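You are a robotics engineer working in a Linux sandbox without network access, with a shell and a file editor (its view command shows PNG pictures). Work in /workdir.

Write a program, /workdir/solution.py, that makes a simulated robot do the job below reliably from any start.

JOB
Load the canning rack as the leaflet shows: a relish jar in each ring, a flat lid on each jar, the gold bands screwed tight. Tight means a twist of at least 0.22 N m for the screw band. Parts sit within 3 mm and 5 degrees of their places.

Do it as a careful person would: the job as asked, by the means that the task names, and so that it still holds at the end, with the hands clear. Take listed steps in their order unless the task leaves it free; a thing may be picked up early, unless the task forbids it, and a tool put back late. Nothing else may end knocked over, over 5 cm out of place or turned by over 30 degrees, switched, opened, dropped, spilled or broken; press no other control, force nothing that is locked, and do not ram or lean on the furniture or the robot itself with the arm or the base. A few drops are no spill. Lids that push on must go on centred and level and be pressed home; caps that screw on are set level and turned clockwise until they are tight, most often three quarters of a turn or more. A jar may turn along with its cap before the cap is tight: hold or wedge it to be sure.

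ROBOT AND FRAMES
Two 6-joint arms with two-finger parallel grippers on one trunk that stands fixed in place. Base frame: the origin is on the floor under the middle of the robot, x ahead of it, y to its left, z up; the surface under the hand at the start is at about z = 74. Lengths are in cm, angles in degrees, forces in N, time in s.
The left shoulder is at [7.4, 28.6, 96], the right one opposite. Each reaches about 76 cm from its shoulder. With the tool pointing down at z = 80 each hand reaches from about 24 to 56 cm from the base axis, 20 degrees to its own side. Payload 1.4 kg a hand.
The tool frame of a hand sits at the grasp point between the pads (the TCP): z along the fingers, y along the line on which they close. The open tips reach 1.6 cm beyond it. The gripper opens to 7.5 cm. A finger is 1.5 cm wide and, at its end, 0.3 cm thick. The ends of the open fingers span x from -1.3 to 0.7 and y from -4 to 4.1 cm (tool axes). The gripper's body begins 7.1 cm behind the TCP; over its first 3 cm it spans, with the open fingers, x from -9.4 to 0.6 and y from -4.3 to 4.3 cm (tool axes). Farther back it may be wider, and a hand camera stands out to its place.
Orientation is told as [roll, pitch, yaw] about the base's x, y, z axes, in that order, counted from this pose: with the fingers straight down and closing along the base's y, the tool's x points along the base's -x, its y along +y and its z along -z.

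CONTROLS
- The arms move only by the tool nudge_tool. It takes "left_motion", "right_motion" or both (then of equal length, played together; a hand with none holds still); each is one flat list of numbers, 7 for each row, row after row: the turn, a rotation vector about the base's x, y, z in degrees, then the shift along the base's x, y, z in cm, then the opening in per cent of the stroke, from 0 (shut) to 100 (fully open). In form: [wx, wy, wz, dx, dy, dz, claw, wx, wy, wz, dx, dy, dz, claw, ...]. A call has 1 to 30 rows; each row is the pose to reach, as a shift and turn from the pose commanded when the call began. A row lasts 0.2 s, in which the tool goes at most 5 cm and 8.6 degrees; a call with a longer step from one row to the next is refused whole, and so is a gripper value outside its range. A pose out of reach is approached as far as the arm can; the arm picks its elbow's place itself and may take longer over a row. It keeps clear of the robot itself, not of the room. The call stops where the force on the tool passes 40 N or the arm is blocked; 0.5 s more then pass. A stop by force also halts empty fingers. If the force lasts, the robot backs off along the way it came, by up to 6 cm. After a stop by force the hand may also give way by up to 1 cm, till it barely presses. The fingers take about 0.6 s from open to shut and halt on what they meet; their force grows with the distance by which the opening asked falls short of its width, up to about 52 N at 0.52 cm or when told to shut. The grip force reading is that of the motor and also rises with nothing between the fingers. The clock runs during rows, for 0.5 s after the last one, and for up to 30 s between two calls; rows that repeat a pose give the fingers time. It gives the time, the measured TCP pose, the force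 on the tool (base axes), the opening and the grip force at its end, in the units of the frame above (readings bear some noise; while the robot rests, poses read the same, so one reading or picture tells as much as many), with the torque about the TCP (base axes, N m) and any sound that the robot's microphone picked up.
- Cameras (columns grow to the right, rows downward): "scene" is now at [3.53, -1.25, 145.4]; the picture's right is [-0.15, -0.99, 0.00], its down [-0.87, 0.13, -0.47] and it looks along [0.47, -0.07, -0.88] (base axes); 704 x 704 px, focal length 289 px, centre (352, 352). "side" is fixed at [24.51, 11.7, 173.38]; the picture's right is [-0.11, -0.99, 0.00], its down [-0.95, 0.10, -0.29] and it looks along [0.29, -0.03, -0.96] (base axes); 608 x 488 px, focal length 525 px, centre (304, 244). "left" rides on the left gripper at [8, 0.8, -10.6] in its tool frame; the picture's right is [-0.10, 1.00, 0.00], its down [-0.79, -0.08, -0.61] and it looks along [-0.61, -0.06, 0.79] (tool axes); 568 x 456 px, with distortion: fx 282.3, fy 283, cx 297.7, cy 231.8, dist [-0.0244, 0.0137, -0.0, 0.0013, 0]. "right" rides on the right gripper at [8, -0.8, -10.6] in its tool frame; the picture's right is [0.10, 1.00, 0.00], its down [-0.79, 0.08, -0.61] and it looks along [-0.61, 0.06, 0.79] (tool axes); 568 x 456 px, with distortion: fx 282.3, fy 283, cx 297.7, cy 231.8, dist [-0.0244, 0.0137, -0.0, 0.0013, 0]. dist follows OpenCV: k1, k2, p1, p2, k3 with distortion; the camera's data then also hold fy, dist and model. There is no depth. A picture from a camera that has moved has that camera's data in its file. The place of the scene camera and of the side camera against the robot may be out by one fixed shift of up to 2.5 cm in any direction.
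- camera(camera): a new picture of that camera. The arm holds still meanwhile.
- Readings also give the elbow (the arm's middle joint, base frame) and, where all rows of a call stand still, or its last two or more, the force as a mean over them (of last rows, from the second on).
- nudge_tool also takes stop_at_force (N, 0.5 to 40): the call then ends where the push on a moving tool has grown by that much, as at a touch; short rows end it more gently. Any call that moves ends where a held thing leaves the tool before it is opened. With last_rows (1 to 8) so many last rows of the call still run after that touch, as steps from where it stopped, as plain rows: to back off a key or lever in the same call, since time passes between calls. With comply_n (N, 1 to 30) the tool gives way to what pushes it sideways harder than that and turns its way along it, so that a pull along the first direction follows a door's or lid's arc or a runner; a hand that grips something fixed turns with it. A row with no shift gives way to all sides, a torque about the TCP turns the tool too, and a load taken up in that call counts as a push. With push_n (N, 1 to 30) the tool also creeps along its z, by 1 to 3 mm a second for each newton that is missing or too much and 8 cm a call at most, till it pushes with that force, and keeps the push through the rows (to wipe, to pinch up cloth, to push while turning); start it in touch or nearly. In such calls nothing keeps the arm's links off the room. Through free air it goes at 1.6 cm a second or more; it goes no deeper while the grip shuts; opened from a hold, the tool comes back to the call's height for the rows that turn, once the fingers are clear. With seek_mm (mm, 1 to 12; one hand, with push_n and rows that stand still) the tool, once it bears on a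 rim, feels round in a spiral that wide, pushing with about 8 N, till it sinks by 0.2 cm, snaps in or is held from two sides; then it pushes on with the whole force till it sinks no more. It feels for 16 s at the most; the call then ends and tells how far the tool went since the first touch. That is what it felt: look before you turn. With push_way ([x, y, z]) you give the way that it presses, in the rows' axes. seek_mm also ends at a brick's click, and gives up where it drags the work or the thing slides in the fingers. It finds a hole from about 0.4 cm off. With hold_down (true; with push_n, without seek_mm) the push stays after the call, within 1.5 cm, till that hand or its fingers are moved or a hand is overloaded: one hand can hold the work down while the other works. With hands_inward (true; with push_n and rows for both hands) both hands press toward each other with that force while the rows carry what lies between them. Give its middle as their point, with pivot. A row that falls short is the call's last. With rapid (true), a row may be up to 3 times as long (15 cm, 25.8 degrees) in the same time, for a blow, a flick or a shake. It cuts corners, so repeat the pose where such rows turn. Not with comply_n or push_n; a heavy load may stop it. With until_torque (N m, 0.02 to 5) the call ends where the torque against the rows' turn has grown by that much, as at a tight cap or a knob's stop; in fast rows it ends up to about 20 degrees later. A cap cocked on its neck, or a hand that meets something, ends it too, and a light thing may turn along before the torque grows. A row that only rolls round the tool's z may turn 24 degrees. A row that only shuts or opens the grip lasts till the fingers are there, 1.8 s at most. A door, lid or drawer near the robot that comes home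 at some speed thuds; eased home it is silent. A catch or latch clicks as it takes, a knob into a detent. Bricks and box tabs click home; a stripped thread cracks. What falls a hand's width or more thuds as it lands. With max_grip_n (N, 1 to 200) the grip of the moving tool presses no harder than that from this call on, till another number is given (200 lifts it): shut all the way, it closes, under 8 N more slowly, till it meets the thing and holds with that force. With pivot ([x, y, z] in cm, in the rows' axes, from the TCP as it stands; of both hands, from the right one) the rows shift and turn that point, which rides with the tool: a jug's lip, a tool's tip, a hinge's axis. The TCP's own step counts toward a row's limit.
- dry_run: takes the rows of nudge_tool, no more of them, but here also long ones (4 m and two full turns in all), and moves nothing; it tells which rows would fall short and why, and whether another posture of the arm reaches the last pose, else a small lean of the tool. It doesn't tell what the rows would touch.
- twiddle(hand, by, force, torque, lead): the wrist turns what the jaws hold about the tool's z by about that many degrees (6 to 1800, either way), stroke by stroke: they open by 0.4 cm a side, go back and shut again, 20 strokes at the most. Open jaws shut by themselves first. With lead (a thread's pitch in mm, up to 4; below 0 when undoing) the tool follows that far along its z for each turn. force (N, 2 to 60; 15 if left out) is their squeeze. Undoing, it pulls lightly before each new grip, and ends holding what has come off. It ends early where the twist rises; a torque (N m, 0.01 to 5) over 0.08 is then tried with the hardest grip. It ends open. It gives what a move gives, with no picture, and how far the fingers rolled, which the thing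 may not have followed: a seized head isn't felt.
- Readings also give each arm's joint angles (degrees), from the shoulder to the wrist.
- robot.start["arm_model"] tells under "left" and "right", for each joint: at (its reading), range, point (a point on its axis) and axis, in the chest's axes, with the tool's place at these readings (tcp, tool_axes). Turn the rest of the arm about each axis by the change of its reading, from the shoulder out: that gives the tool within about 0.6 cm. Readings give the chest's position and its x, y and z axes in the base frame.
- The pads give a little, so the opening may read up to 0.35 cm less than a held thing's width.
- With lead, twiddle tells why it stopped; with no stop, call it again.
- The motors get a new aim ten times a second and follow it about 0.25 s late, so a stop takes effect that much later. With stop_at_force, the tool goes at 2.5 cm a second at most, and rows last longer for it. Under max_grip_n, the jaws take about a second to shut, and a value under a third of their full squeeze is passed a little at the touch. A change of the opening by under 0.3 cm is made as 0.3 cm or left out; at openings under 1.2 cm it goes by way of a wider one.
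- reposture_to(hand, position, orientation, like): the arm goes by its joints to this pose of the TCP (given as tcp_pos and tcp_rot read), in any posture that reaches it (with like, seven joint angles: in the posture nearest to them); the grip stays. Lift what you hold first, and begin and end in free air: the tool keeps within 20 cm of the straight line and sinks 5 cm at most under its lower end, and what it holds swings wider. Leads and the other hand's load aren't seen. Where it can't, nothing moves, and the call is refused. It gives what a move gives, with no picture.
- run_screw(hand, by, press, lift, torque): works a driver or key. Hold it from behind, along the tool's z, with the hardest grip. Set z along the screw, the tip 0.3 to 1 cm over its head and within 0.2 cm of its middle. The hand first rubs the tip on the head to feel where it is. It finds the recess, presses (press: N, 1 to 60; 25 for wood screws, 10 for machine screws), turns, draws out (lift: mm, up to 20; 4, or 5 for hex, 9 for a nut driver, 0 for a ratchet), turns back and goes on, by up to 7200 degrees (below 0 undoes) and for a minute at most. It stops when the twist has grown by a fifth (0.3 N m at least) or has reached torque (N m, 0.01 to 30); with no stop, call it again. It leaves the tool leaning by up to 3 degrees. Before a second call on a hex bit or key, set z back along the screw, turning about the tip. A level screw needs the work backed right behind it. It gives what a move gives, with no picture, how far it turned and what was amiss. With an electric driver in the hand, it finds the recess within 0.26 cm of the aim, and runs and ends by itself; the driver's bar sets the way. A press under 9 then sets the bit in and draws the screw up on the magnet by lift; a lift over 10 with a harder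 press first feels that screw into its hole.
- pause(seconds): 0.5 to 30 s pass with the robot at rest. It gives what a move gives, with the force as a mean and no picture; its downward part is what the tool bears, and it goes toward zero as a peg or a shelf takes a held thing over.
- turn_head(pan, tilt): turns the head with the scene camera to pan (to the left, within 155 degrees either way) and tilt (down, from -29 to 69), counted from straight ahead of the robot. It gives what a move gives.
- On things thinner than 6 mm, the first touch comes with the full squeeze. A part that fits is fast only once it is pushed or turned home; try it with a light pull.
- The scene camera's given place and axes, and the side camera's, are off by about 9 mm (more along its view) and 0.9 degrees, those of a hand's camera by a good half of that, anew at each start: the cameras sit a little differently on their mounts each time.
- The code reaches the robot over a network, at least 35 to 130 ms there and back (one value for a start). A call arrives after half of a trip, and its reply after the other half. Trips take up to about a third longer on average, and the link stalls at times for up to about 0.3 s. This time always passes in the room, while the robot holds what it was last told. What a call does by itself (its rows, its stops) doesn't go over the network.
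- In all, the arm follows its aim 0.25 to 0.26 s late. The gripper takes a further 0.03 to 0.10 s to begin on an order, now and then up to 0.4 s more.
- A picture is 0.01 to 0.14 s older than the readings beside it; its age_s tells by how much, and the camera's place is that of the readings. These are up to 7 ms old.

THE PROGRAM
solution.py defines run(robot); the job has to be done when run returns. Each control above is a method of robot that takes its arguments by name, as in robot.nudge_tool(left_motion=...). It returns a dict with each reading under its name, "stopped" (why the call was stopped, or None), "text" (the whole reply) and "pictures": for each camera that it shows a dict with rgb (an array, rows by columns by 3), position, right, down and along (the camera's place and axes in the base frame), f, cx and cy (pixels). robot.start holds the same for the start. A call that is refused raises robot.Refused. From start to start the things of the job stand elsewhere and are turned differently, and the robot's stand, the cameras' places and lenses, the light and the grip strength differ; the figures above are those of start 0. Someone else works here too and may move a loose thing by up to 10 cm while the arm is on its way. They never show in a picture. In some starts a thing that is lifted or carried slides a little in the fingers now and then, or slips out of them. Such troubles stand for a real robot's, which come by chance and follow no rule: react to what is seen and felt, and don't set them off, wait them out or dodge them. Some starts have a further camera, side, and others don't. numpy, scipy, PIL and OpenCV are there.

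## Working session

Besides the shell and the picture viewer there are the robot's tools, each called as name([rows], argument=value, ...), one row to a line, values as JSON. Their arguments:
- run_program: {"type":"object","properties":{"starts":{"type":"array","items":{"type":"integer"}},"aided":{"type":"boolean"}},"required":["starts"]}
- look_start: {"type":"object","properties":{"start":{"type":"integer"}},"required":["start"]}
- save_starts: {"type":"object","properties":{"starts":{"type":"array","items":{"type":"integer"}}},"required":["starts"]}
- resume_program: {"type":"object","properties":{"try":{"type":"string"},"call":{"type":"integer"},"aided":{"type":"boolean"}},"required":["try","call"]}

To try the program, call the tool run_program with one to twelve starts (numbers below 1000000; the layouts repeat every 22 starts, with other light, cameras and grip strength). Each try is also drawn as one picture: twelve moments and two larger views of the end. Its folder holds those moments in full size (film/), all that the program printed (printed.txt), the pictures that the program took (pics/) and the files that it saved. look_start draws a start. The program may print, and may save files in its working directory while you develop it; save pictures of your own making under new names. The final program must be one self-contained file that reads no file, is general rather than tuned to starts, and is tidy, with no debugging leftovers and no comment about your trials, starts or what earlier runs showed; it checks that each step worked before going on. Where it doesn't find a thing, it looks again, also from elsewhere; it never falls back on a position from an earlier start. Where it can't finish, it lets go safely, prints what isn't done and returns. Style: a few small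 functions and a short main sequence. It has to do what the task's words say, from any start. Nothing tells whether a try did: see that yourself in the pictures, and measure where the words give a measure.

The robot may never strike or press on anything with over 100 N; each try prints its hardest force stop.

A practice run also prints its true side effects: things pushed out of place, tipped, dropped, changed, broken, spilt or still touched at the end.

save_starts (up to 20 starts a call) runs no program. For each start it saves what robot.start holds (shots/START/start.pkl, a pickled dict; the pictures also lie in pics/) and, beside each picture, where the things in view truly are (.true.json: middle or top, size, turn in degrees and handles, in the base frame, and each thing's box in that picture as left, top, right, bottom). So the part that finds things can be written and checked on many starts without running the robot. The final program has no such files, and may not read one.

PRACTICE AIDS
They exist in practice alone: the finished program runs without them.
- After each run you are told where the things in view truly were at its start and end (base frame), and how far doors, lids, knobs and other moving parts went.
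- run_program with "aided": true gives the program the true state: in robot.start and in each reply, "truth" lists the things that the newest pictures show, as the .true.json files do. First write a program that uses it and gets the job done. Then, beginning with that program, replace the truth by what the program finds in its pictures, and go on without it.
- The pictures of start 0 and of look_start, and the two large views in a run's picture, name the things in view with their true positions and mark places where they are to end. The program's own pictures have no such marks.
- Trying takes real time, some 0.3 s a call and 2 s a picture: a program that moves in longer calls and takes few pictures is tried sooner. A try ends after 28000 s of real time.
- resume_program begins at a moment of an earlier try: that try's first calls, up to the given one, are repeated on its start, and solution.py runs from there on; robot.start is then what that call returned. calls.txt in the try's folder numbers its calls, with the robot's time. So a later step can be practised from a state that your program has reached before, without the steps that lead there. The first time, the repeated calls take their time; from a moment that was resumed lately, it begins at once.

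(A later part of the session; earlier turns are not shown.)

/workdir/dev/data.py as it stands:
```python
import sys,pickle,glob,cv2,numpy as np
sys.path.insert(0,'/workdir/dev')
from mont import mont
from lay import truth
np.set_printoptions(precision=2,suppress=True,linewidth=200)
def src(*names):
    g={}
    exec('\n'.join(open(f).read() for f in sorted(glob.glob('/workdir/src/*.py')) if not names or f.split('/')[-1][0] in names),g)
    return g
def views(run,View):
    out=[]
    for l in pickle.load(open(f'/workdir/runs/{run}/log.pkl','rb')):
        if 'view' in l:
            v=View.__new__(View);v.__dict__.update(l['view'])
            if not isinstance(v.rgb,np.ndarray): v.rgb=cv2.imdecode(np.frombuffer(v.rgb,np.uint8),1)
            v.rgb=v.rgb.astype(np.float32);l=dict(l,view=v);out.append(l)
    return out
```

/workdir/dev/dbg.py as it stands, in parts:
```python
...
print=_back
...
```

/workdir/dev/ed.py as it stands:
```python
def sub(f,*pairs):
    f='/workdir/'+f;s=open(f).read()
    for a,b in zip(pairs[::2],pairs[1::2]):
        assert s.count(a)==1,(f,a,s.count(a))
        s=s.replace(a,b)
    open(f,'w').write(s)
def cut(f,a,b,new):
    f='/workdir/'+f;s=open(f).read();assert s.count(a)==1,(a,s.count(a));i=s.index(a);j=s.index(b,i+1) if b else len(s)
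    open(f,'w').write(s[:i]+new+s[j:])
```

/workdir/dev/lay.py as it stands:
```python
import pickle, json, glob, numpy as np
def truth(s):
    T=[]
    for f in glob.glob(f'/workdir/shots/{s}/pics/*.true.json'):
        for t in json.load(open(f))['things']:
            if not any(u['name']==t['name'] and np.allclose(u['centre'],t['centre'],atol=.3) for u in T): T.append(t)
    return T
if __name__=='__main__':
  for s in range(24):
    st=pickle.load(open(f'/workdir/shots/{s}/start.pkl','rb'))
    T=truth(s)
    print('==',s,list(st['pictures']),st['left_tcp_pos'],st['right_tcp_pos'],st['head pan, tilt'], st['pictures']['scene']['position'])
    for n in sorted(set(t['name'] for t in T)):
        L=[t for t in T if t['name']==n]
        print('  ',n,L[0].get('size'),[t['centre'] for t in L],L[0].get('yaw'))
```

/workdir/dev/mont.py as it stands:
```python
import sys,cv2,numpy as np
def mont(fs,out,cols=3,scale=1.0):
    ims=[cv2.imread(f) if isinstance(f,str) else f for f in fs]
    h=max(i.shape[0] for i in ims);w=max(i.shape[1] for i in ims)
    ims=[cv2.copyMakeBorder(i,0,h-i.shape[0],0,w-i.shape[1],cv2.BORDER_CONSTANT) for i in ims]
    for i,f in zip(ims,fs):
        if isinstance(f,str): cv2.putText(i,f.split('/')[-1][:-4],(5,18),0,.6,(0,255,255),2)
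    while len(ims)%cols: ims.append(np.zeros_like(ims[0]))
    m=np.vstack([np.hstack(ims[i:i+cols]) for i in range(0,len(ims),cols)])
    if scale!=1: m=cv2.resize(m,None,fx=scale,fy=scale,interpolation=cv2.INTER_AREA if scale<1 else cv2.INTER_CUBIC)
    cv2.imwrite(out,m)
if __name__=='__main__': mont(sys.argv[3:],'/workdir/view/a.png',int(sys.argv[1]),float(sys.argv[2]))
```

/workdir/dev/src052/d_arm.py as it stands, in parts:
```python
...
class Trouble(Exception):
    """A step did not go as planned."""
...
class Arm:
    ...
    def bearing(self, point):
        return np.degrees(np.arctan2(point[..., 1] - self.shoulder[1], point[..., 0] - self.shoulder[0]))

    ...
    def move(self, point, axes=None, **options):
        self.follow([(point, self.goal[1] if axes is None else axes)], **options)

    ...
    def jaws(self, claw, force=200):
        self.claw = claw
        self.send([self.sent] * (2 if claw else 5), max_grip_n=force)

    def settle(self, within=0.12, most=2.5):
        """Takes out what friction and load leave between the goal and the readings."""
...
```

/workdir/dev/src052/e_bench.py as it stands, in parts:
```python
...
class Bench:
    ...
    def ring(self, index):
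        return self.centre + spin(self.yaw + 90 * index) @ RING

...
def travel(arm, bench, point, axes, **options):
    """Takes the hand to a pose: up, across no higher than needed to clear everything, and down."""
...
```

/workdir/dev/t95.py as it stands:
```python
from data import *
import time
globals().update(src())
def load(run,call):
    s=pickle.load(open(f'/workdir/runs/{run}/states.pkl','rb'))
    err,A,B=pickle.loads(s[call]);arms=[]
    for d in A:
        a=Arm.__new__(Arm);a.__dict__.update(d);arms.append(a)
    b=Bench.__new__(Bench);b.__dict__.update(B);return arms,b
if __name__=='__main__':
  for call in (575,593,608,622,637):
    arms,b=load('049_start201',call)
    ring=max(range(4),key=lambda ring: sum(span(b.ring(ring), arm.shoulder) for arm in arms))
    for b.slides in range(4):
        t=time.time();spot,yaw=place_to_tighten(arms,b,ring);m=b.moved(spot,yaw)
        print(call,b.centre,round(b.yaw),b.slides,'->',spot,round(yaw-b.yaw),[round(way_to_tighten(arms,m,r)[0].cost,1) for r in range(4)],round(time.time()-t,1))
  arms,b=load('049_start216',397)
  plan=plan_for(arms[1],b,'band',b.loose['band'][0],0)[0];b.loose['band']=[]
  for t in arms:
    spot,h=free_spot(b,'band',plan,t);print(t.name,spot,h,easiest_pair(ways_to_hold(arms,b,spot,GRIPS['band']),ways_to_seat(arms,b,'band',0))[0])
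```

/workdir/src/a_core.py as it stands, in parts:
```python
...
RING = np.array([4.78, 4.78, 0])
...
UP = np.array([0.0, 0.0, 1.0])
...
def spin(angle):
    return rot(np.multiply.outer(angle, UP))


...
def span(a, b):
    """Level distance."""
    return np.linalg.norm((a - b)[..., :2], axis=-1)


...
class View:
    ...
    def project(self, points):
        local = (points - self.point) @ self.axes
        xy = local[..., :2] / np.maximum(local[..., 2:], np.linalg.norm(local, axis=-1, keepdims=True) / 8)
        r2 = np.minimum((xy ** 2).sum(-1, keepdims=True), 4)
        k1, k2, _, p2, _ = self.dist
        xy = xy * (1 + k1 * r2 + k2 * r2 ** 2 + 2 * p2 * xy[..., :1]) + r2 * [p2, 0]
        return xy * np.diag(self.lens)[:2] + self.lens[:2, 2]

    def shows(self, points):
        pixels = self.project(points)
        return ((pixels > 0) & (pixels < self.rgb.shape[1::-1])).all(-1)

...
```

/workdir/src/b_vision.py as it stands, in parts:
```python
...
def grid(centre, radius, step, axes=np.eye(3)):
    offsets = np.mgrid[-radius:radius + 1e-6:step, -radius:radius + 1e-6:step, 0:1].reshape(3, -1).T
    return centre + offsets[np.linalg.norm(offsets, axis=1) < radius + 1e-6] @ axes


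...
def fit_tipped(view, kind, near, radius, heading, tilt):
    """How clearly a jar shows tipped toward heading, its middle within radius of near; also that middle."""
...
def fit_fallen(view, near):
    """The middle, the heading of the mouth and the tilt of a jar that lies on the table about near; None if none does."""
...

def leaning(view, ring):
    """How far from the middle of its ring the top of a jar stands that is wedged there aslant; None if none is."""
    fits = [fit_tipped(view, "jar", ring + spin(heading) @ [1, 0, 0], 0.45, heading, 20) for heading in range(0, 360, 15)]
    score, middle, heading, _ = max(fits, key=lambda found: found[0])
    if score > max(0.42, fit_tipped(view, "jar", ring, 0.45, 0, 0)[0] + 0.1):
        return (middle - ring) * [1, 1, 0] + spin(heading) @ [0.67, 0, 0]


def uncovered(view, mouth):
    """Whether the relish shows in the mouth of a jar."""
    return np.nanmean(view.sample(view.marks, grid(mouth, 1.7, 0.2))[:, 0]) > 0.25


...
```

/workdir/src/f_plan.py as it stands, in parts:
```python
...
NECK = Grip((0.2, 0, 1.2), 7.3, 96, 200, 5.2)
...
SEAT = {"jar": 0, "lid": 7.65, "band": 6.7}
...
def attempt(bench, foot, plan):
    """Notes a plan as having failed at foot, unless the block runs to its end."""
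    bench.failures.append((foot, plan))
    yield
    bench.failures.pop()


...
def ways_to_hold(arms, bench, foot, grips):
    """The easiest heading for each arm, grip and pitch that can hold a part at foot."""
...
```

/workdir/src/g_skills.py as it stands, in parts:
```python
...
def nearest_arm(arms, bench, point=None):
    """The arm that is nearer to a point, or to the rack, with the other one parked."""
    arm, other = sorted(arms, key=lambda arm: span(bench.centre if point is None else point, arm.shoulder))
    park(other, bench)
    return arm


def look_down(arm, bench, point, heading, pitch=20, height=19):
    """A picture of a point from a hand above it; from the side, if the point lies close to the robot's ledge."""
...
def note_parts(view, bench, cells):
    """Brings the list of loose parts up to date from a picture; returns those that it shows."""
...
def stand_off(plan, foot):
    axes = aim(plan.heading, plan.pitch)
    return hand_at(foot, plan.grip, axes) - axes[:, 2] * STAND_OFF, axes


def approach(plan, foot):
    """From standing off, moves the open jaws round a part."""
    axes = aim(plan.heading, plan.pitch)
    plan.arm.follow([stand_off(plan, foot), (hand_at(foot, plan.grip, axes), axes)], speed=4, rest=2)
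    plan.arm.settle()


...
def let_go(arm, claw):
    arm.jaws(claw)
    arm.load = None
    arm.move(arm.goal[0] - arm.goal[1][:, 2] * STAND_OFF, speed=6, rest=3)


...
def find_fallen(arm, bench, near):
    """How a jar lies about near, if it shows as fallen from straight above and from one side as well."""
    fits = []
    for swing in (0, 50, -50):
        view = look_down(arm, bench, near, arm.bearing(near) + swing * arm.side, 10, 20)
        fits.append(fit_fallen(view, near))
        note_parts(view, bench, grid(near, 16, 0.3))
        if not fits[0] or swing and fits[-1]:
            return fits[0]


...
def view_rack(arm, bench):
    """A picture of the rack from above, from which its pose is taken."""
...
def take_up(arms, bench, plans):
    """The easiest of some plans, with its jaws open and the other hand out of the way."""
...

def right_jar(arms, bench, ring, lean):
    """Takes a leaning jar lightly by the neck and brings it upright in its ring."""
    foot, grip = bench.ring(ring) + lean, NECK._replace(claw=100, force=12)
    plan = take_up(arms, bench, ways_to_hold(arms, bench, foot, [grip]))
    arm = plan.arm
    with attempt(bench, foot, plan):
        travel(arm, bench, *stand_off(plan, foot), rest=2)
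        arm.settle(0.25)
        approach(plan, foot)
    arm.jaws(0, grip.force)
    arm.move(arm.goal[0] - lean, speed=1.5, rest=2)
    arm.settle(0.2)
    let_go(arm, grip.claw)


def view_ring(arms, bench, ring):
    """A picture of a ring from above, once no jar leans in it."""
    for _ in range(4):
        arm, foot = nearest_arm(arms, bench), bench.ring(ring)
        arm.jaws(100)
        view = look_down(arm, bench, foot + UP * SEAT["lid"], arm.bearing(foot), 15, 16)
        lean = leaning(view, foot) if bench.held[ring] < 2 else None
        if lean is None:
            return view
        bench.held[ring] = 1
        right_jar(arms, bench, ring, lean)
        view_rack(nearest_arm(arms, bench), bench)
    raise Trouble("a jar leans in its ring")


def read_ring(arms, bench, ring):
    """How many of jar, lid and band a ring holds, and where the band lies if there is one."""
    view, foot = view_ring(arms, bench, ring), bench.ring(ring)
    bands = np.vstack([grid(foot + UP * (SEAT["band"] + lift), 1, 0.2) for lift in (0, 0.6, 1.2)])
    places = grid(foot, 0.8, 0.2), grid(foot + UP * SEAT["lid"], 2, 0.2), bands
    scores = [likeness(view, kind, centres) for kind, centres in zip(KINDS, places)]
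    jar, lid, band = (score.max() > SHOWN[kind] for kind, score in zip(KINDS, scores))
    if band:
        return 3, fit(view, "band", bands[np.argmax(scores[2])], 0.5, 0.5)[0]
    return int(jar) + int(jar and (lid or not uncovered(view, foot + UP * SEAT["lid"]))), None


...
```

```bash
cd /workdir; cat src/d_arm.py; cat src/e_bench.py; sed -n 355,412p src/g_skills.py
```

```text
# ---------------------------------------------------------------- the arms

class Trouble(Exception):
    """A step did not go as planned."""


def chain(corners, gap):
    """Points at most gap apart along a polyline."""
    corners = np.array(corners, float)
    return np.vstack([np.linspace(a, b, int(np.linalg.norm(b - a) / gap) + 1, endpoint=False)
                      for a, b in zip(corners, corners[1:])] + [corners[-1:]])


@functools.lru_cache
def hand_balls(claw):
    """Balls (x, y, z, radius) in the tool's frame that outline the hand."""
    x, z = chain([(0.7, -6.6), (0.65, 1.5), (-0.4, 1.5), (-1.5, 0), (-3, -2), (-4.3, -3.3), (-8.6, -5), (-8.6, -6.6)], 1).T
    inner = np.full_like(x, claw * 0.0375)
    fingers = [np.c_[x, side * y, z, 0 * x] for side in (1, -1) for y in (inner, inner + np.interp(z, [-6, 1.5], [2, 0.3]))]
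    body = chain([(x, y, -7.8, 0.7) for x, y in ((-0.1, 3.6), (-8.7, 3.6), (-8.7, -3.6), (-0.1, -3.6), (-0.1, 3.6))], 1.5)
    wrist = chain([(-4.4, 0, -10.5, 3), (-4.4, 0, -16.6, 4), (-4.4, 0, -24, 4)], 3)
    return np.vstack([*fingers, body, wrist, chain([(-1.5, 0, -12.2, 0.9), (7, 0, -11.8, 0.9)], 1.5), [(8.8, 0, -11.7, 1.9)]])


class Arm:
    """One arm, addressed in true poses: its readings are corrected by a model fitted to its camera's views."""

    def __init__(self, robot, name):
        self.robot, self.name, self.side = robot, name, SIDE[name]
        self.shoulder = np.array([6.0, 30 * self.side, 96])
        self.error, self.mount = np.zeros(17), np.array(MOUNT[name][0])
        self.claw, self.load, self.sightings = 100, None, []
        self.take(robot.start)
        self.begin()

    def begin(self):
        """Starts afresh from where the hand is."""
        self.sent, self.aimed, self.goal = self.read, self.read, self.pose
        self.trim, self.drag, self.press = np.zeros(6), np.zeros(6), 0

    def take(self, reply):
        axes = Rotation.from_euler("xyz", reply[self.name + "_tcp_rot"], degrees=True).as_matrix() @ DOWN
        self.read = np.array(reply[self.name + "_tcp_pos"]), axes
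        self.width = reply[self.name + "_grip_width"]
        self.twist = reply[self.name + "_moment"][2]
        self.reply = reply

    @property
    def pose(self):
        return self.to_true(*self.read)

    def bearing(self, point):
        return np.degrees(np.arctan2(point[..., 1] - self.shoulder[1], point[..., 0] - self.shoulder[0]))

    def to_true(self, point, axes):
        joints, _ = inverse(self.side, point, axes)
        (plain,), (plain_axes,) = forward(self.side, joints)
        (true,), (true_axes,) = forward(self.side, joints, self.error)
        return true + point - plain, true_axes @ plain_axes.T @ axes

    def to_read(self, point, axes):
        read, read_axes = point, axes
        for _ in range(4):
            true, true_axes = self.to_true(read, read_axes)
            read, read_axes = read + point - true, axes @ true_axes.T @ read_axes
        return read, read_axes

    def levers(self, joints):
        """How many metres the tool rises for each radian of each joint."""
        points, _ = forward(self.side, joints + np.vstack([np.zeros(6), np.eye(6) * 0.01]))
        return (points[1:, 2] - points[0, 2]) / 100 / np.radians(0.01)

    def give(self):
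        """How many cm the hand yields to one newton from below."""
        return 100 * (self.levers(inverse(self.side, *self.read)[0]) ** 2 / STIFFNESS).sum()

    def lead(self, point, axes):
        """The pose to command so that the soft, rubbing joints get to this read pose and press down as asked."""
        joints, before = inverse(self.side, point, axes)[0], inverse(self.side, *self.aimed)[0]
        self.aimed, self.drag = (point, axes), np.clip(self.drag + (joints - before) / 0.08, -1, 1)
        bend = FRICTION * self.drag - np.degrees(self.press * self.levers(joints) / STIFFNESS)
        (plain, bent), (plain_axes, bent_axes) = forward(self.side, [joints, joints + bend])
        return point + bent - plain, bent_axes @ plain_axes.T @ axes

    def look(self):
        view = View(self.robot.camera(camera=self.name)["pictures"][self.name])
        axes = view.axes @ rot(MOUNT[self.name][1]).T
        view.read = view.point - axes @ MOUNT[self.name][0], axes
        return self.locate(view)

    def locate(self, view):
        view.tool = point, axes = self.to_true(*view.read)
        view.point = point + axes @ self.mount
        view.axes = axes @ rot(self.error[14:]) @ rot(MOUNT[self.name][1])
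        return view

    def find_mount(self, views):
        """Places the camera on the hand from where the open fingertips appear."""
        view = self.locate(views[0])
        rays = view.rays(finger_apexes(np.max([v.rgb[..., 0] for v in views], axis=0))) @ view.tool[1]
        rays /= np.linalg.norm(rays[:, ::2], axis=1, keepdims=True)
        self.mount = APEX * [1, 0, 1] - rays.mean(0) * 2 * APEX[1] / (rays[1, 1] - rays[0, 1])

    def send(self, poses, **options):
        """Plays read poses as rows."""
        for first in range(0, len(poses), 30):
            point, axes = self.sent
            rows = [[*rotvec(a @ axes.T), *(p - point), self.claw] for p, a in poses[first:first + 30]]
            self.take(self.robot.nudge_tool(**{self.name + "_motion": np.ravel(rows).tolist()}, **options))
            self.sent = poses[first + len(rows) - 1]
            short = "out of reach" in self.reply["text"] and np.linalg.norm(self.read[0] - self.sent[0]) > 2.5
            if self.reply["stopped"] or short:
                self.begin()
                raise Trouble(f"the {self.name} arm stopped: {self.reply['stopped'] or 'out of reach'}")

    def follow(self, path, speed=10, rest=1, press=0):
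        """An eased move through true poses at about speed cm/s."""
        self.goal, self.press = path[-1], press - (JAR_WEIGHT if self.load and self.load[0] == "jar" else 0)
        path = [self.aimed] + [(p + self.trim[:3], rot(self.trim[3:]) @ a) for p, a in itertools.starmap(self.to_read, path)]
        points, turns = np.array([p for p, _ in path]), Rotation.from_matrix([a for _, a in path])
        times = [np.linalg.norm(np.diff(points, axis=0), axis=1) / speed, (turns[1:] * turns[:-1].inv()).magnitude() / 0.68,
                 abs(np.diff(inverse(self.side, points, turns.as_matrix())[0][:, :4], axis=0)).max(1) / 50]
        times = np.r_[0, np.cumsum(np.max(times, axis=0) + 1e-4)]
        steps = np.minimum(np.arange(1, 400) / 3, 1)
        count = np.searchsorted([np.minimum(steps[:n], steps[:n][::-1]).sum() for n in range(400)], times[-1] / 0.2)
        shares = np.cumsum(np.minimum(steps[:count], steps[:count][::-1]))
        moments = np.r_[shares / shares[-1], [1] * rest] * times[-1]
        rows = np.array([np.interp(moments, times, column) for column in points.T]).T
        turns = Slerp(times, turns)(moments).as_matrix()
        outward = (rows - self.shoulder) / np.linalg.norm(rows - self.shoulder, axis=1, keepdims=True)
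        rows += outward * np.minimum(inverse(self.side, rows, turns)[1] - 0.25, 0)[:, None]
        self.send([self.lead(*pose) for pose in zip(rows, turns)])

    def move(self, point, axes=None, **options):
        self.follow([(point, self.goal[1] if axes is None else axes)], **options)

    def rise(self, height, **options):
        self.move(self.goal[0] + UP * height, **options)

    def relax(self):
        """Stops pushing toward a goal that the hand has not reached."""
        self.aimed, self.trim = self.sent, np.zeros(6)
        self.move(*self.pose)

    def hop(self):
        """Goes up in one step, which also frees a hand that has come too near the robot's ledge."""
        self.send([(self.sent[0] + UP * 4, self.sent[1])] * 3)
        self.aimed, self.goal = self.sent, self.pose

    def jaws(self, claw, force=200):
        self.claw = claw
        self.send([self.sent] * (2 if claw else 5), max_grip_n=force)

    def settle(self, within=0.12, most=2.5):
        """Takes out what friction and load leave between the goal and the readings."""
        target, target_axes = self.to_read(*self.goal)
        for _ in range(3):
            miss = np.r_[target - self.read[0], rotvec(target_axes @ self.read[1].T)]
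            if np.linalg.norm(miss[:3] * [1, 1, 0.6]) < within and np.linalg.norm(miss[3:]) < 10 * within:
                break
            step = 0.7 * miss
            self.trim += step
            if np.linalg.norm(self.trim[:3]) > most:
                raise Trouble(f"something holds the {self.name} hand back")
            self.send([self.lead(self.aimed[0] + step[:3], rot(step[3:]) @ self.aimed[1])] * 2)

    def reaches(self, points, axes, claw=100):
        """How many cm the arm has to spare at these poses, also from the robot's body and the other, parked, hand."""
        joints, _ = inverse(self.side, points, axes)
        plain, plain_axes = forward(self.side, joints)
        true, true_axes = forward(self.side, joints, self.error)
        points, axes, balls = points + plain - true, plain_axes @ true_axes.transpose(0, 2, 1) @ axes, hand_balls(claw)
        joints, slack = inverse(self.side, points, axes)
        centres = points[:, None] + balls[:, :3] @ axes.transpose(0, 2, 1)
        body = np.minimum((centres[..., ::2] - LEDGE).max(2), span(centres, self.shoulder) - 8.5) - balls[:, 3]
        other = span(points - 10 * axes[..., 2], PARK * [1, -self.side, 1]) - 17
        return np.min([slack - 0.3, (LIMITS - abs(joints[:, 2:])).min(1) / 4, 2 * body.min(1), other], axis=0)


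def calibrate(arms, centre):
    """Fits the errors of the arms to their sightings of the rack; returns its centre, its turn and each misfit."""
    def misfits(values):
        rows = []
        for arm, error in zip(arms, values[3:].reshape(-1, 17) * ERROR_SCALE):
            reads, read_axes, places, frames = map(np.array, zip(*arm.sightings))
            points, axes = forward(arm.side, inverse(arm.side, reads, read_axes)[0], error)
            racks = axes @ rot(error[14:]) @ rot(MOUNT[arm.name][1]) @ frames.transpose(0, 2, 1)
            middles = points + axes @ arm.mount - np.einsum("nij,nj->ni", racks, places)
            turns = rotvec(spin(-values[2]) @ racks)
            rows.append(np.c_[(middles - [*values[:2], PLATE]) / 0.08, turns / 0.2])
        return np.vstack(rows)

    _, axes, _, frame = arms[0].sightings[0]
    start = np.r_[centre[:2], heading_of(axes @ rot(MOUNT[arms[0].name][1]) @ frame.T), np.zeros(17 * len(arms))]
    values = least_squares(lambda v: np.r_[misfits(v).ravel(), v[3:]], start, loss="soft_l1", f_scale=2).x
    for arm, error in zip(arms, values[3:].reshape(-1, 17) * ERROR_SCALE):
        arm.error = error
        arm.goal = arm.to_true(*arm.aimed)
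    return np.array([*values[:2], PLATE]), values[2], np.linalg.norm(misfits(values), axis=1)


# ---------------------------------------------------------------- what stands where

def depth_in_hull(points):
    """For each cell of the table, how far it lies inside the hull of the points; below zero outside."""
    hull = np.zeros(CELLS.shape[:2], np.uint8)
    cv2.fillConvexPoly(hull, cv2.convexHull(np.round(points - CELLS[0, 0])[:, 1::-1].astype(np.int32)), 1)
    return distance_transform_edt(hull) - distance_transform_edt(hull == 0)


class Bench:
    """The rack, how far each ring has got (0 empty to 4 tight), the loose parts and the room for the hands."""

    def __init__(self, view, centre, yaw=0.0):
        self.centre, self.yaw, self.home = centre, yaw, (centre, yaw)
        self.held, self.focus, self.slides = [0, 0, 0, 0], None, 0
        self.loose = {kind: [] for kind in KINDS}
        self.pegs, self.ghosts, self.failures, self.seen = [], [], [], list(centre + circle(12) * 9)
        self.wood, self.paper, self.standing = read_table(view, centre)
        self.map_room()

    def ring(self, index):
        return self.centre + spin(self.yaw + 90 * index) @ RING

    def handle(self, end):
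        return self.centre + spin(self.yaw + end) @ [11.25, 0, 0]

    def moved(self, centre, yaw):
        other = copy.copy(self)
        other.centre, other.yaw = centre, yaw
        return other

    def about(self):
        return sum(self.loose.values(), self.pegs)

    def wanted(self, kind):
        return sum(stage <= KINDS.index(kind) for stage in self.held)

    def sight(self, view):
        """Takes the rack's pose from a hand's picture, if that shows enough of the plate."""
        seen = sight_rack(view, self.centre, self.yaw)
        if seen:
            frame = view.axes @ seen[1].T
            self.centre, self.yaw = view.point - frame @ seen[0], heading_of(frame)
        return seen

    def map_room(self):
        """For each cell, how much table seems to lie round it, how much surely does, and the room above it."""
        seen, wood, robot = self.seen + self.about(), list(CELLS[self.wood]), [(x, y, 0) for x in (0, 32) for y in (42, -42)]
        self.table = np.minimum(depth_in_hull(seen + wood), distance_transform_edt(~self.paper) - 20 * self.paper)
        self.firm = np.minimum(self.table, depth_in_hull(seen) + 8)
        self.room = np.minimum(np.maximum(depth_in_hull(wood + robot) - 1.2, 5.3 + depth_in_hull(seen + robot)),
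                               distance_transform_edt(~self.standing))

    def posts(self, skip=None):
        """Upright cylinders (x, y, radius, top) around all that stands about, but for the part at skip."""
        parts = [(*foot[:2], SIZE[kind][0], foot[2] + SIZE[kind][1]) for kind in KINDS for foot in self.loose[kind]]
        parts += [(*self.ring(i)[:2], 2.95, PLATE + 7.7 + 0.15 * stage) for i, stage in enumerate(self.held) if stage]
        parts = [part for part in parts if skip is None or np.hypot(*(skip[:2] - part[:2])) > 2]
        handles = [self.handle(end) + spin(self.yaw) @ (0, y, 0) for end in (0, 180) for y in (-1.8, -0.6, 0.6, 1.8)]
        return np.array(parts + [(*self.centre[:2], 11, PLATE + 0.2)]
                        + [(*self.ring(i)[:2], 3.5, PLATE + 2.9) for i in range(4)]
                        + [(*point[:2], 0.7, PLATE + 4.5) for point in handles]
                        + [(*peg[:2], *size) for peg in self.pegs + self.loose["lid"] if peg[2] > PEG - 1
                           for size in ((5, TABLE + 1.3), (1.5, PEG))])

    def gaps(self, points, axes, balls, skip=None):
        """For each pose and ball: its distance beside and above each post, and its distance to the room's bounds."""
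        centres = points[:, None] + balls[:, :3] @ np.swapaxes(axes, -1, -2)
        x, y, radius, top = self.posts(skip).T
        beside = np.hypot(centres[..., :1] - x, centres[..., 1:2] - y) - radius
        room = map_coordinates(self.room, np.moveaxis(centres - CELLS[0, 0], -1, 0)[:2], order=1)
        return beside, centres[..., 2:] - top, np.minimum(room, np.where(balls[:, 3], centres[..., 2] - TABLE, 9))

    def clearance(self, points, axes, claw, skip=None):
        """How far the hand stays from everything at each pose."""
        balls = hand_balls(claw)
        beside, above, room = self.gaps(points, axes, balls, skip)
        gap = np.where((beside > 0) & (above > 0), np.hypot(beside, above), np.maximum(beside, above)).min(-1)
        return (np.minimum(gap, room) - balls[:, 3]).min(1)

    def nearest_free(self, arm, point, axes):
        """The place nearest to point, on its level, that the hand can take with these axes."""
        points = grid(point, 36, 1.5)
        points = points[arm.reaches(points, np.broadcast_to(axes, (len(points), 3, 3))) > 1.5]
        for place in points[np.argsort(np.linalg.norm(points - point, axis=1))]:
            if self.clearance(place[None], axes, 100)[0] > 2.2:
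                return place
        raise Trouble("no room for the hand")


def travel(arm, bench, point, axes, **options):
    """Takes the hand to a pose: up, across no higher than needed to clear everything, and down."""
    start, start_axes = arm.goal
    headings = [arm.bearing(p) + wrap(heading_of(a @ DOWN) - arm.bearing(p)) for p, a in (arm.goal, (point, axes))]
    shares = np.linspace(0, 1, int(max(np.linalg.norm(point - start) / 1.5, abs(headings[1] - headings[0]) / 8)) + 2)
    leans = Rotation.from_matrix([spin(-headings[0]) @ start_axes, spin(-headings[1]) @ axes])
    turns = spin(np.interp(shares, [0, 1], headings)) @ Slerp([0, 1], leans)(shares).as_matrix()
    points = start + np.outer(shares, point - start)
    radii = span(points, arm.shoulder)
    points += (points - arm.shoulder) * [1, 1, 0] * np.maximum(min(radii[0], radii[-1], 24) / radii - 1, 0)[:, None]
    balls = hand_balls(arm.claw or 80)
    if arm.load:
        kind, foot, plan = arm.load
        balls = np.vstack([balls, np.c_[foot + circle(12) * SIZE[kind][0] @ aim(0, plan.pitch), np.zeros(12)]])
    beside, above, _ = bench.gaps(points, turns, balls)
    ledge = (points[:, None] + balls[:, :3] @ turns.transpose(0, 2, 1))[..., ::2] - LEDGE
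    beside, above = np.dstack([beside, ledge[..., 0]]), np.dstack([above, ledge[..., 1]])
    margins = balls[:, 3:] + (1.5 if arm.load and arm.load[0] == "jar" else 2.5)
    lifts = np.where(beside < margins, margins + 0.7 - above, 0).max((1, 2))
    apart = np.maximum(abs(np.subtract.outer(*[np.arange(len(shares))] * 2)) - 1, 0)
    points[:, 2] = np.maximum(points[:, 2], np.where(lifts > 0, points[:, 2] + lifts - 1.5 * apart, 0).max(1))
    arm.trim = np.zeros(6)
    arm.follow([*zip(points, turns), (point, axes)], **{"speed": 10 if arm.load else 18, **options})
def seat_lid(arm, bench, ring, plan):
    """Lets the lid go just above its jar, where the fingertips stay clear of the rim."""
    foot = bring_over(arm, bench, ring, plan)
    foot = line_up(arm, foot, max(0.65, 0.33 + arm.goal[1][2] @ (arm.load[1] - FINGERTIP)))
    let_go(arm, BAND.claw)
    centre_lid(bench, foot, plan)


def centre_lid(bench, foot, plan):
    """While the lid lies off centre, nudges it home by shutting the jaws lightly on the neck of its jar."""
    arm = plan.arm
    headings = np.array(stroke(arm, bench, foot, plan.pitch) or [plan.heading])
    for within in (0.14, 0.14, 0.17, 0.2, 0.25, 0.3):
        view = arm.look()
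        foot = seat_on_jar(view, "lid", foot)
        offset = refit_level(view, "lid", foot, 2) - foot
        if np.linalg.norm(offset) < within and not uncovered(view, foot):
            return
        plan = plan._replace(grip=RIM, heading=headings[np.argmax(abs(aim(headings, 0)[..., 1] @ offset))])
        arm.jaws(RIM.claw)
        travel(arm, bench, *stand_off(plan, foot + offset / 2))
        approach(plan, foot + offset / 2)
        arm.move(arm.goal[0] - offset / 2, speed=1)
        shut(arm, RIM)
        let_go(arm, BAND.claw)
    raise Trouble("the lid does not lie on its jar")


def feel_for_neck(arm, foot):
    """Lifts the band, sets it down at foot and stirs it there, pressing down; it would not slide far under the press."""
    start, axes = arm.goal
    point = foot - axes @ arm.load[1]
    arm.follow([(np.r_[start[:2], point[2] + 0.5], axes), (point + UP * 0.5, axes), (point, axes)], speed=2)
    steps = [*circle(8), circle(8)[0], 0]
    arm.follow([(point + step * 0.26, axes) for step in steps], speed=1.5, rest=2, press=0.95 / arm.give())
    return lag(arm) < -0.45


def start_band(arm, bench, ring, plan):
    """Tries the band on spot after spot about the middle of the lid till it drops over the neck; returns its seat."""
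    angles, lids = itertools.count(0, 137.5), []
    for spread in (0.12, 0.2, 0.15, 0.24):
        lids.append(bring_over(arm, bench, ring, plan))
        if span(lids[-1], lids[0]) > 0.5:
            raise Trouble("the lid has slid under the band")
        foot = line_up(arm, lids[-1], 1.75)
        if any(feel_for_neck(arm, foot + spin(next(angles)) @ [spread * count ** 0.5, 0, 1.25]) for count in range(7)):
            return foot
    raise Trouble("the band does not go over the neck of its jar")


def seat_band(arm, bench, ring, plan):
    """Sets the band on its jar and runs it down the thread, stroke by stroke."""
    start, end = plan.heading, stroke(arm, bench, bench.ring(ring) + UP * SEAT["band"], plan.pitch)[-1]
    foot = start_band(arm, bench, ring, plan)
    grip, arm.load = BAND._replace(pad=arm.load[1], height=0), None
    for turned in np.arange(0, 600, start - end):
        level = foot + UP * max(0.5 - turned / 900, 0)
```

```bash
cd /workdir/dev; for f in t104.py t105.py t106.py; do echo "## $f"; cat $f; done
```

```text
## t104.py
from t95 import *
arms,b=load('053_start234',47);b.loose['jar']=b.loose['jar'][1:]
print(b.loose['jar'])
skews=np.add.outer([0, 180], [0, 10, -10, 20, -20]).ravel();memo={}
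for pos in ((30,30),(44,27),(57,24),(40,18),(65,25),(68,12)):
    row=''
    for h in range(-180,180,20):
        foot=np.array([*pos,TABLE])
        w=ways_to_lift(arms,b,foot,h+skews[:3],RAISING_PITCHES-90)
        if w: row+='1';continue
        p=cheapest(ways_to_lift(arms,b,foot,h+skews,PITCHES).values())
        if not p.arm: row+='.';continue
        key=p.arm.name,p.pitch,180*(abs(p.heading-h)>90)
        if key not in memo:
            t=time.time()
            try: memo[key]=spot_to_lay(b,p,key[2]),round(time.time()-t,1)
            except Trouble: memo[key]=None
        row+='2' if memo[key] else 'x'
    print(pos,row)
for k in sorted(memo): print(k,memo[k])
## t105.py
from data import *
globals().update(src())
for d in sorted(glob.glob('/workdir/runs/04[2-9]_*')+glob.glob('/workdir/runs/05[03]_*')):
    try: L=views(d.split('/')[-1],View)
    except Exception: continue
    for l in L:
        if l['tag']!='find_again': continue
        J=[t for t in l['truth'] if t['name']=='relish jar'];v=l['view']
        for kind,guess,radius,doubt,foot,score in l['fits']:
            if kind=='jar' and radius==.8 and J and .15<score<.42:
                t=min(J,key=lambda t:span(np.array(t['centre']),foot));u=v.project(foot+UP*4)
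                if abs(u[0]-298)<90 and 30<u[1]<240:
                    r=fit_fallen(v,foot+[1,-.7,0]);print(d[-12:],l['call'],t['tilt'],round(score,2),r,flush=True)
## t106.py
from data import *
globals().update(src())
ims=[]
for run,call in (('049_start207',65),('053_start234',98),('053_start234',190),('053_start234',206),('053_start234',242)):
  for l in views(run,View):
    if l['call']==call and l['tag']=='find_again':
        v=l['view'];foot=min((f for f in l['fits'] if f[0]=='jar'),key=lambda f:f[5])[4];near=foot+[1,-.7,0]
        fits=[fit_tipped(v,"body",near,4,h,t) for h in range(0,360,5) for t in (75,90)];f=max(fits,key=lambda f:f[0])
        print(run,call,f,'upright',round(fit_tipped(v,"body",np.r_[f[1][:2],TABLE],4,0,0)[0],2),'jar',round(fit_tipped(v,"jar",np.r_[f[1][:2],TABLE],1,*f[2:])[0],2))
        if call==65: cv2.imwrite('/workdir/view/a.png',np.clip(v.rgb[...,::-1]*1.2,0,255).astype(np.uint8))
```

```bash
cd /workdir/dev; cat data.py; cat > t107.py <<'E'
from data import *
import sys
globals().update(src())
for d in sorted(glob.glob('/workdir/runs/04[2-9]_*')+glob.glob('/workdir/runs/05[0-5]_*'))[int(sys.argv[1])::4]:
    try: L=views(d.split('/')[-1],View)
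    except Exception: continue
    for l in L:
        if l['tag'] not in('view_ring','read_ring') or not l.get('rack'): continue
        v=l['view'];c,y,held=l['rack']
        rings=[c+spin(y+90*i)@RING for i in range(4)]
        i=int(np.argmin([np.linalg.norm(v.project(r+UP*7.65)-[298,190]) for r in rings]));ring=rings[i]
        J=[t for t in l['truth'] if t['name']=='relish jar' and span(np.array(t['centre']),ring)<3]
        o=''
        for tilt in (22,33,44):
            fits=[fit_tipped(v,"jar",ring+spin(h)@[1.2,0,0],0.45,h,tilt) for h in range(0,360,15)]
            s,m,h,_=max(fits,key=lambda f:f[0]);o+=f' t{tilt}: {s:.2f} h{h} {np.round(m-ring,1)}'
        print(d[-12:],l['call'],held[i],'true',[(t['tilt'],np.round(np.array(t['centre'])-ring,1)) for t in J],'up %.2f'%fit_tipped(v,"jar",ring,0.45,0,0)[0],o,flush=True)
E
for i in 0 1 2 3; do timeout 400 python3 t107.py $i > /tmp/l$i.txt 2>&1 & done; wait; cat /tmp/l?.txt | sort | cut -c1-220
```

```text
import sys,pickle,glob,cv2,numpy as np
sys.path.insert(0,'/workdir/dev')
from mont import mont
from lay import truth
np.set_printoptions(precision=2,suppress=True,linewidth=200)
def src(*names):
    g={}
    exec('\n'.join(open(f).read() for f in sorted(glob.glob('/workdir/src/*.py')) if not names or f.split('/')[-1][0] in names),g)
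    return g
def views(run,View):
    out=[]
    for l in pickle.load(open(f'/workdir/runs/{run}/log.pkl','rb')):
        if 'view' in l:
            v=View.__new__(View);v.__dict__.update(l['view'])
            if not isinstance(v.rgb,np.ndarray): v.rgb=cv2.imdecode(np.frombuffer(v.rgb,np.uint8),1)
            v.rgb=v.rgb.astype(np.float32);l=dict(l,view=v);out.append(l)
    return out
/042_start44 238 2 true [(0, array([-0. ,  0.6,  4. ]))] up 0.46  t22: 0.41 h150 [-0.8  0.3  4.7] t33: 0.50 h150 [-1.3  0.8  4.9] t44: 0.42 h150 [-1.4  0.9  4.8]
/042_start44 309 2 true [(0, array([-0.4,  0.7,  4. ]))] up 0.51  t22: 0.45 h150 [-0.7  0.2  4.8] t33: 0.46 h150 [-1.3  0.9  4.9] t44: 0.36 h300 [ 1.1 -1.   4.8]
/042_start44 371 2 true [(0, array([-0.3,  0.6,  4. ]))] up 0.52  t22: 0.44 h150 [-0.6  0.4  4.8] t33: 0.44 h150 [-1.2  1.   4.9] t44: 0.35 h300 [ 1.  -1.   4.8]
/042_start44 428 2 true [(0, array([0.1, 0.7, 4. ]))] up 0.43  t22: 0.43 h150 [-0.7  0.5  4.7] t33: 0.55 h150 [-1.2  0.9  4.9] t44: 0.46 h150 [-1.   1.   4.8]
/042_start44 677 2 true [(0, array([0.1, 0.7, 3.9]))] up 0.61  t22: 0.56 h120 [-0.4  0.6  4.7] t33: 0.48 h120 [-0.5  1.4  4.9] t44: 0.37 h120 [-0.6  0.7  4.9]
/042_start44 770 2 true [(0, array([0. , 0.7, 3.9]))] up 0.59  t22: 0.58 h120 [-0.4  0.6  4.7] t33: 0.48 h120 [-0.9  1.2  4.9] t44: 0.48 h345 [ 0.9 -0.1  4.9]
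/042_start58 241 2 true [(0, array([-1.2, -0.1,  4. ]))] up 0.50  t22: 0.40 h330 [ 1.1 -0.3  4.7] t33: 0.43 h165 [-1.3  0.5  4.9] t44: 0.37 h0 [ 1.6 -0.3  4.9]
/042_start58 434 3 true [(0, array([-1.2, -0.3,  3.9]))] up 0.48  t22: 0.37 h150 [-0.6  0.3  4.8] t33: 0.34 h165 [-1.4  0.5  4.9] t44: 0.33 h315 [ 1.  -0.7  4.9]
/042_start63 142 1 true [(0, array([-0.6, -1.6,  3.9]))] up 0.51  t22: 0.41 h210 [-0.5 -0.6  4.8] t33: 0.35 h195 [-1.  -0.7  4.9] t44: 0.29 h30 [1.  0.2 4.9]
/042_start65 393 2 true [(0, array([ 0.3, -0.4,  4. ]))] up 0.51  t22: 0.26 h300 [ 0.5 -0.7  4.7] t33: 0.24 h345 [ 1.2 -0.6  4.9] t44: 0.27 h330 [ 1.1 -0.7  4.9]
/043_start80 342 2 true [(0, array([-1.4, -0. ,  3.9]))] up 0.65  t22: 0.43 h315 [ 1.3 -0.8  4.7] t33: 0.40 h315 [ 1.  -0.5  4.8] t44: 0.41 h150 [-0.6  0.4  4.9]
/043_start83 466 3 true [(0, array([ 0.2, -0.2,  3.9]))] up 0.42  t22: 0.30 h150 [-0.7  0.3  4.7] t33: 0.35 h330 [ 1.1 -0.9  4.9] t44: 0.40 h330 [ 1.3 -0.8  4.8]
046_start102 283 2 true [(0, array([-1.2, -0.2,  3.9]))] up 0.47  t22: 0.40 h150 [-0.6  0.5  4.8] t33: 0.39 h150 [-1.4  0.8  4.8] t44: 0.38 h0 [ 1.5 -0.3  4.9]
046_start107 441 3 true [(0, array([-0. , -1.2,  3.9]))] up 0.55  t22: 0.42 h210 [-0.8 -0.2  4.8] t33: 0.37 h225 [-1.2 -0.8  4.9] t44: 0.31 h15 [0.8 0.6 4.8]
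050_start206 295 2 true [(0, array([ 0.2, -0.2,  4. ]))] up 0.45  t22: 0.33 h135 [-0.7  0.4  4.7] t33: 0.29 h150 [-0.7  0.3  4.9] t44: 0.30 h300 [ 0.9 -1.4  4.9]
050_start209 237 2 true [(0, array([-0. , -0.3,  3.9]))] up 0.49  t22: 0.36 h225 [-0.4 -0.8  4.8] t33: 0.41 h225 [-0.7 -1.3  4.9] t44: 0.26 h30 [1.5 0.4 4.9]
050_start209 306 2 true [(0, array([-0. , -0.2,  3.9]))] up 0.50  t22: 0.38 h225 [-0.4 -0.8  4.7] t33: 0.41 h210 [-0.7 -1.   4.9] t44: 0.25 h30 [1.5 0.4 4.9]
050_start221 322 2 true [(0, array([0.5, 0.9, 3.9]))] up 0.42  t22: 0.27 h315 [ 1.3 -1.1  4.7] t33: 0.28 h315 [ 0.8 -0.7  4.9] t44: 0.29 h315 [ 1.  -0.9  4.9]
050_start221 381 2 true [(0, array([0.4, 1.1, 3.9]))] up 0.46  t22: 0.25 h315 [ 1.2 -1.1  4.7] t33: 0.23 h315 [ 0.8 -0.6  4.9] t44: 0.24 h315 [ 0.9 -1.   4.8]
050_start221 451 2 true [(0, array([0.4, 1.1, 3.9]))] up 0.46  t22: 0.26 h315 [ 1.3 -0.8  4.7] t33: 0.26 h315 [ 0.7 -0.8  4.9] t44: 0.27 h315 [ 0.9 -1.1  4.8]
053_start234 126 0 true [] up 0.07  t22: 0.15 h180 [-1.1  0.3  4.7] t33: 0.24 h345 [ 0.8 -0.2  4.9] t44: 0.28 h165 [-1.4  0.6  4.9]
053_start234 167 0 true [] up 0.12  t22: 0.25 h150 [-0.8  0.8  4.7] t33: 0.31 h165 [-1.3  0.8  4.8] t44: 0.19 h150 [-0.9  0.2  4.9]
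053_start234 67 0 true [] up 0.08  t22: 0.15 h180 [-1.1  0.3  4.7] t33: 0.24 h0 [0.9 0.  4.9] t44: 0.25 h165 [-1.5  0.7  4.8]
054_start234 64 0 true [] up 0.07  t22: 0.15 h180 [-1.   0.3  4.7] t33: 0.26 h345 [0.9 0.1 4.9] t44: 0.25 h165 [-1.5  0.4  4.8]
055_start233 123 0 true [(33, array([-0.3,  2.1,  4.8]))] up 0.23  t22: 0.58 h90 [0.3 1.1 4.7] t33: 0.65 h90 [0.3 1.1 4.9] t44: 0.55 h75 [0.4 1.1 4.9]
055_start233 141 1 true [(27, array([0. , 1.9, 4.8]))] up 0.22  t22: 0.61 h75 [0.6 0.9 4.7] t33: 0.56 h75 [0.5 0.7 4.9] t44: 0.49 h60 [0.9 0.8 4.9]
055_start233 159 1 true [(0, array([-0.6,  0.9,  3.9]))] up 0.67  t22: 0.44 h315 [ 0.9 -1.2  4.7] t33: 0.46 h315 [ 0.9 -1.3  4.9] t44: 0.45 h315 [ 0.8 -1.3  4.8]
055_start233 53 0 true [] up 0.10  t22: 0.30 h120 [-1.   0.8  4.7] t33: 0.29 h150 [-0.7  0.4  4.9] t44: 0.19 h165 [-1.5  0.6  4.8]
055_start233 89 0 true [(48, array([0.7, 0.4, 4.9]))] up 0.55  t22: 0.58 h315 [ 0.7 -0.8  4.7] t33: 0.64 h315 [ 0.8 -0.8  4.8] t44: 0.68 h315 [ 1.  -1.1  4.8]
055_start237 104 1 true [(0, array([ 0.1, -0.2,  3.9]))] up 0.59  t22: 0.56 h135 [-0.4  0.6  4.8] t33: 0.50 h315 [ 1.3 -1.1  5. ] t44: 0.41 h150 [-0.7  0.9  4.9]
055_start237 139 0 true [(0, array([-0. ,  0.2,  4. ]))] up 0.62  t22: 0.64 h135 [-0.7  0.4  4.8] t33: 0.54 h315 [ 0.6 -0.7  4.9] t44: 0.36 h315 [ 0.7 -0.7  4.8]
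055_start237 53 0 true [] up 0.09  t22: 0.15 h300 [ 0.7 -0.9  4.8] t33: 0.21 h180 [-1.2  0.4  4.9] t44: 0.25 h150 [-1.6  0.6  4.7]
055_start237 89 0 true [(46, array([ 0.9, -0.8,  4.9]))] up 0.33  t22: 0.56 h300 [ 1.  -0.8  4.7] t33: 0.60 h300 [ 1.1 -1.   4.9] t44: 0.46 h135 [-0.8  0.8  4.9]
055_start238 115 0 true [(46, array([ 1.4, -0.6,  4.8]))] up 0.47  t22: 0.56 h15 [1.  0.2 4.7] t33: 0.61 h0 [ 1.1 -0.   4.8] t44: 0.72 h0 [ 1.4 -0.   4.9]
055_start238 145 0 true [] up 0.19  t22: 0.29 h150 [-1.3  0.3  4.7] t33: 0.30 h165 [-0.9  0.3  4.9] t44: 0.23 h165 [-0.8  0.1  4.8]
055_start238 77 0 true [] up 0.11  t22: 0.27 h150 [-1.3  0.5  4.7] t33: 0.34 h150 [-1.3  0.3  4.9] t44: 0.28 h0 [ 1.3 -0.   4.9]
055_start240 124 0 true [(0, array([ 0.2, -0.7,  3.9]))] up 0.67  t22: 0.54 h150 [-0.6  0.4  4.7] t33: 0.46 h150 [-1.1  0.4  4.9] t44: 0.38 h330 [ 1.3 -0.9  4.8]
055_start240 53 0 true [] up 0.05  t22: 0.11 h315 [ 1.2 -1.1  4.7] t33: 0.21 h315 [ 0.6 -0.4  4.8] t44: 0.18 h285 [ 0.  -0.8  4.8]
055_start240 90 0 true [(0, array([-0.1, -0.4,  3.9]))] up 0.61  t22: 0.59 h150 [-0.6  0.6  4.7] t33: 0.59 h150 [-0.5  0.6  4.9] t44: 0.45 h165 [-1.1  0.9  4.8]
055_start242 131 0 true [] up 0.08  t22: 0.16 h210 [-1.  -0.9  4.7] t33: 0.26 h210 [-1.3 -0.7  4.8] t44: 0.19 h210 [-1.5 -0.6  4.9]
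055_start242 169 0 true [] up 0.09  t22: 0.16 h225 [-0.9 -0.8  4.7] t33: 0.25 h210 [-1.3 -0.7  4.8] t44: 0.20 h210 [-1.5 -0.6  4.8]
055_start242 188 0 true [] up 0.08  t22: 0.17 h165 [-1.5  0.5  4.7] t33: 0.24 h165 [-1.5  0.3  4.9] t44: 0.18 h150 [-1.4  0.6  4.9]
055_start242 205 0 true [] up 0.08  t22: 0.15 h135 [-0.5  0.5  4.8] t33: 0.23 h150 [-1.4  0.6  4.9] t44: 0.20 h150 [-1.4  0.7  4.9]
055_start242 51 0 true [] up 0.08  t22: 0.15 h210 [-1.  -0.9  4.7] t33: 0.22 h210 [-1.3 -0.7  4.8] t44: 0.18 h210 [-1.4 -0.4  4.9]
055_start243 124 1 true [(0, array([0.1, 1.3, 3.9]))] up 0.52  t22: 0.52 h135 [-0.6  0.5  4.7] t33: 0.48 h150 [-0.5  0.7  4.9] t44: 0.43 h150 [-1.4  1.   4.8]
055_start243 178 0 true [] up 0.18  t22: 0.24 h135 [-1.2  0.6  4.7] t33: 0.25 h165 [-1.   0.4  4.9] t44: 0.20 h165 [-0.7  0.3  4.8]
055_start243 50 0 true [] up 0.21  t22: 0.33 h120 [-0.9  0.7  4.7] t33: 0.35 h135 [-0.6  0.5  4.9] t44: 0.24 h135 [-1.   0.8  4.8]
055_start243 87 0 true [(0, array([0. , 1.3, 3.9]))] up 0.72  t22: 0.44 h165 [-0.5  0.3  4.8] t33: 0.47 h330 [ 1.2 -1.1  4.9] t44: 0.46 h330 [ 1.2 -1.1  4.9]
```

```bash
cd /workdir/dev; grep -n "def shows" -A6 ../src/*.py; grep -n "def likeness" -A22 ../src/b_vision.py; python3 - <<'E'
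from ed import *
cut('src/b_vision.py','def leaning(','def uncovered(','''def leaning(views, ring):
    """The heading toward which a jar leans that is wedged aslant in its ring; None if none is."""
    def score(shift, heading, tilt):
        near = ring + spin(heading) @ [shift, 0, 0]
        return np.mean([fit_tipped(view, "jar", near, 0.45, heading, tilt)[0] for view in views if view.shows(ring)] or 0)

    best, heading = max((score(1.2, heading, tilt), heading) for heading in range(0, 360, 15) for tilt in (28, 42))
    if best > max(0.42, score(0, 0, 0) + 0.08):
        return heading


''')
cut('src/g_skills.py','def right_jar(','def read_ring(','''def right_jar(arms, bench, ring, heading):
    """Takes a leaning jar lightly by the neck and tips it back, till it drops into its ring."""
    lean, grip = spin(heading) @ [1.9, 0, 0], NECK._replace(claw=100, force=12)
    foot = bench.ring(ring) + lean
    plan = take_up(arms, bench, ways_to_hold(arms, bench, foot, [grip]))
    arm = plan.arm
    with attempt(bench, foot, plan):
        travel(arm, bench, *stand_off(plan, foot), rest=2)
        arm.settle(0.25)
        approach(plan, foot)
    with contextlib.suppress(Trouble):
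        arm.jaws(0, grip.force)
        arm.move(arm.goal[0] - lean, speed=1.5, rest=2)
        arm.settle(0.2)
    let_go(arm, grip.claw)


def view_ring(arms, bench, ring):
    """A picture of a ring from above, once no jar leans in it."""
    for _ in range(5):
        arm, foot = nearest_arm(arms, bench), bench.ring(ring)
        arm.jaws(100)
        views = [look_down(arm, bench, foot + UP * SEAT["lid"], arm.bearing(foot) + swing * arm.side, 15, 16)
                 for swing in ((60, 0) if bench.held[ring] < 2 else (0,))]
        heading = leaning(views, foot) if bench.held[ring] < 2 else None
        if heading is None:
            return views[-1]
        bench.held[ring] = 1
        right_jar(arms, bench, ring, heading)
        view_rack(nearest_arm(arms, bench), bench)
    raise Trouble("a jar leans in its ring")


''')
sub('src/g_skills.py','''        view = look_down(arm, bench, near, arm.bearing(near) + swing * arm.side, 10, 20)
        fits.append(fit_fallen(view, near))
        note_parts(view, bench, grid(near, 16, 0.3))
''','''        fits.append(fit_fallen(look_down(arm, bench, near, arm.bearing(near) + swing * arm.side, 10, 20), near))
''')
E
cd ..; python3 dev/lint.py
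```

```text
../src/a_core.py:134:    def shows(self, points):
../src/a_core.py-135-        pixels = self.project(points)
../src/a_core.py-136-        return ((pixels > 0) & (pixels < self.rgb.shape[1::-1])).all(-1)
../src/a_core.py-137-
../src/a_core.py-138-    def rays(self, pixels):
../src/a_core.py-139-        xy = cv2.undistortPoints(np.reshape(pixels, (-1, 1, 2)).astype(float), self.lens, self.dist)[:, 0]
../src/a_core.py-140-        return np.c_[xy, np.ones(len(xy))] @ self.axes.T
89:def likeness(view, kind, centres):
90-    """A forgiving score for a kind standing at each centre."""
91-    return match(view, kind, centres, 1.3) + 0.5 * presence(view, kind, centres)
92-
93-
94-def polish(view, kind, best, guess, spread):
95-    """Climbs from best to where the outline matches most sharply, without straying far from guess."""
96-    ray = (best - view.point) / np.linalg.norm(best - view.point)
97-    across = np.cross(ray, UP) / np.linalg.norm(ray[:2])
98-    steps = np.mgrid[-2:3, -2:3, -2:3].reshape(3, -1).T @ [3 * ray, across, np.cross(ray, across)]
99-    for step, blur in ((0.08, 1), (0.05, 0.7), (0.03, 0), (0.02, 0)):
100-        centres = best + steps * step
101-        scores = match(view, kind, centres, blur) - 0.01 * (((centres - guess) / spread) ** 2).sum(1)
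102-        weights = np.exp((scores - scores.max()) / 0.005)
103-        best = weights @ centres / weights.sum()
104-    return best, scores.max()
105-
106-
107-def fit(view, kind, guess, radius, doubt=0.3):
108-    """The foot of a part within radius of guess, whose height is in doubt by so much, and how clearly it shows."""
109-    centres, found = grid(guess, radius, 0.15), []
110-    scores = likeness(view, kind, centres)
111-    for _ in range(4):
unused ['run']
Arm unused []
Bench unused []
View unused []
Head unused []
long []
```

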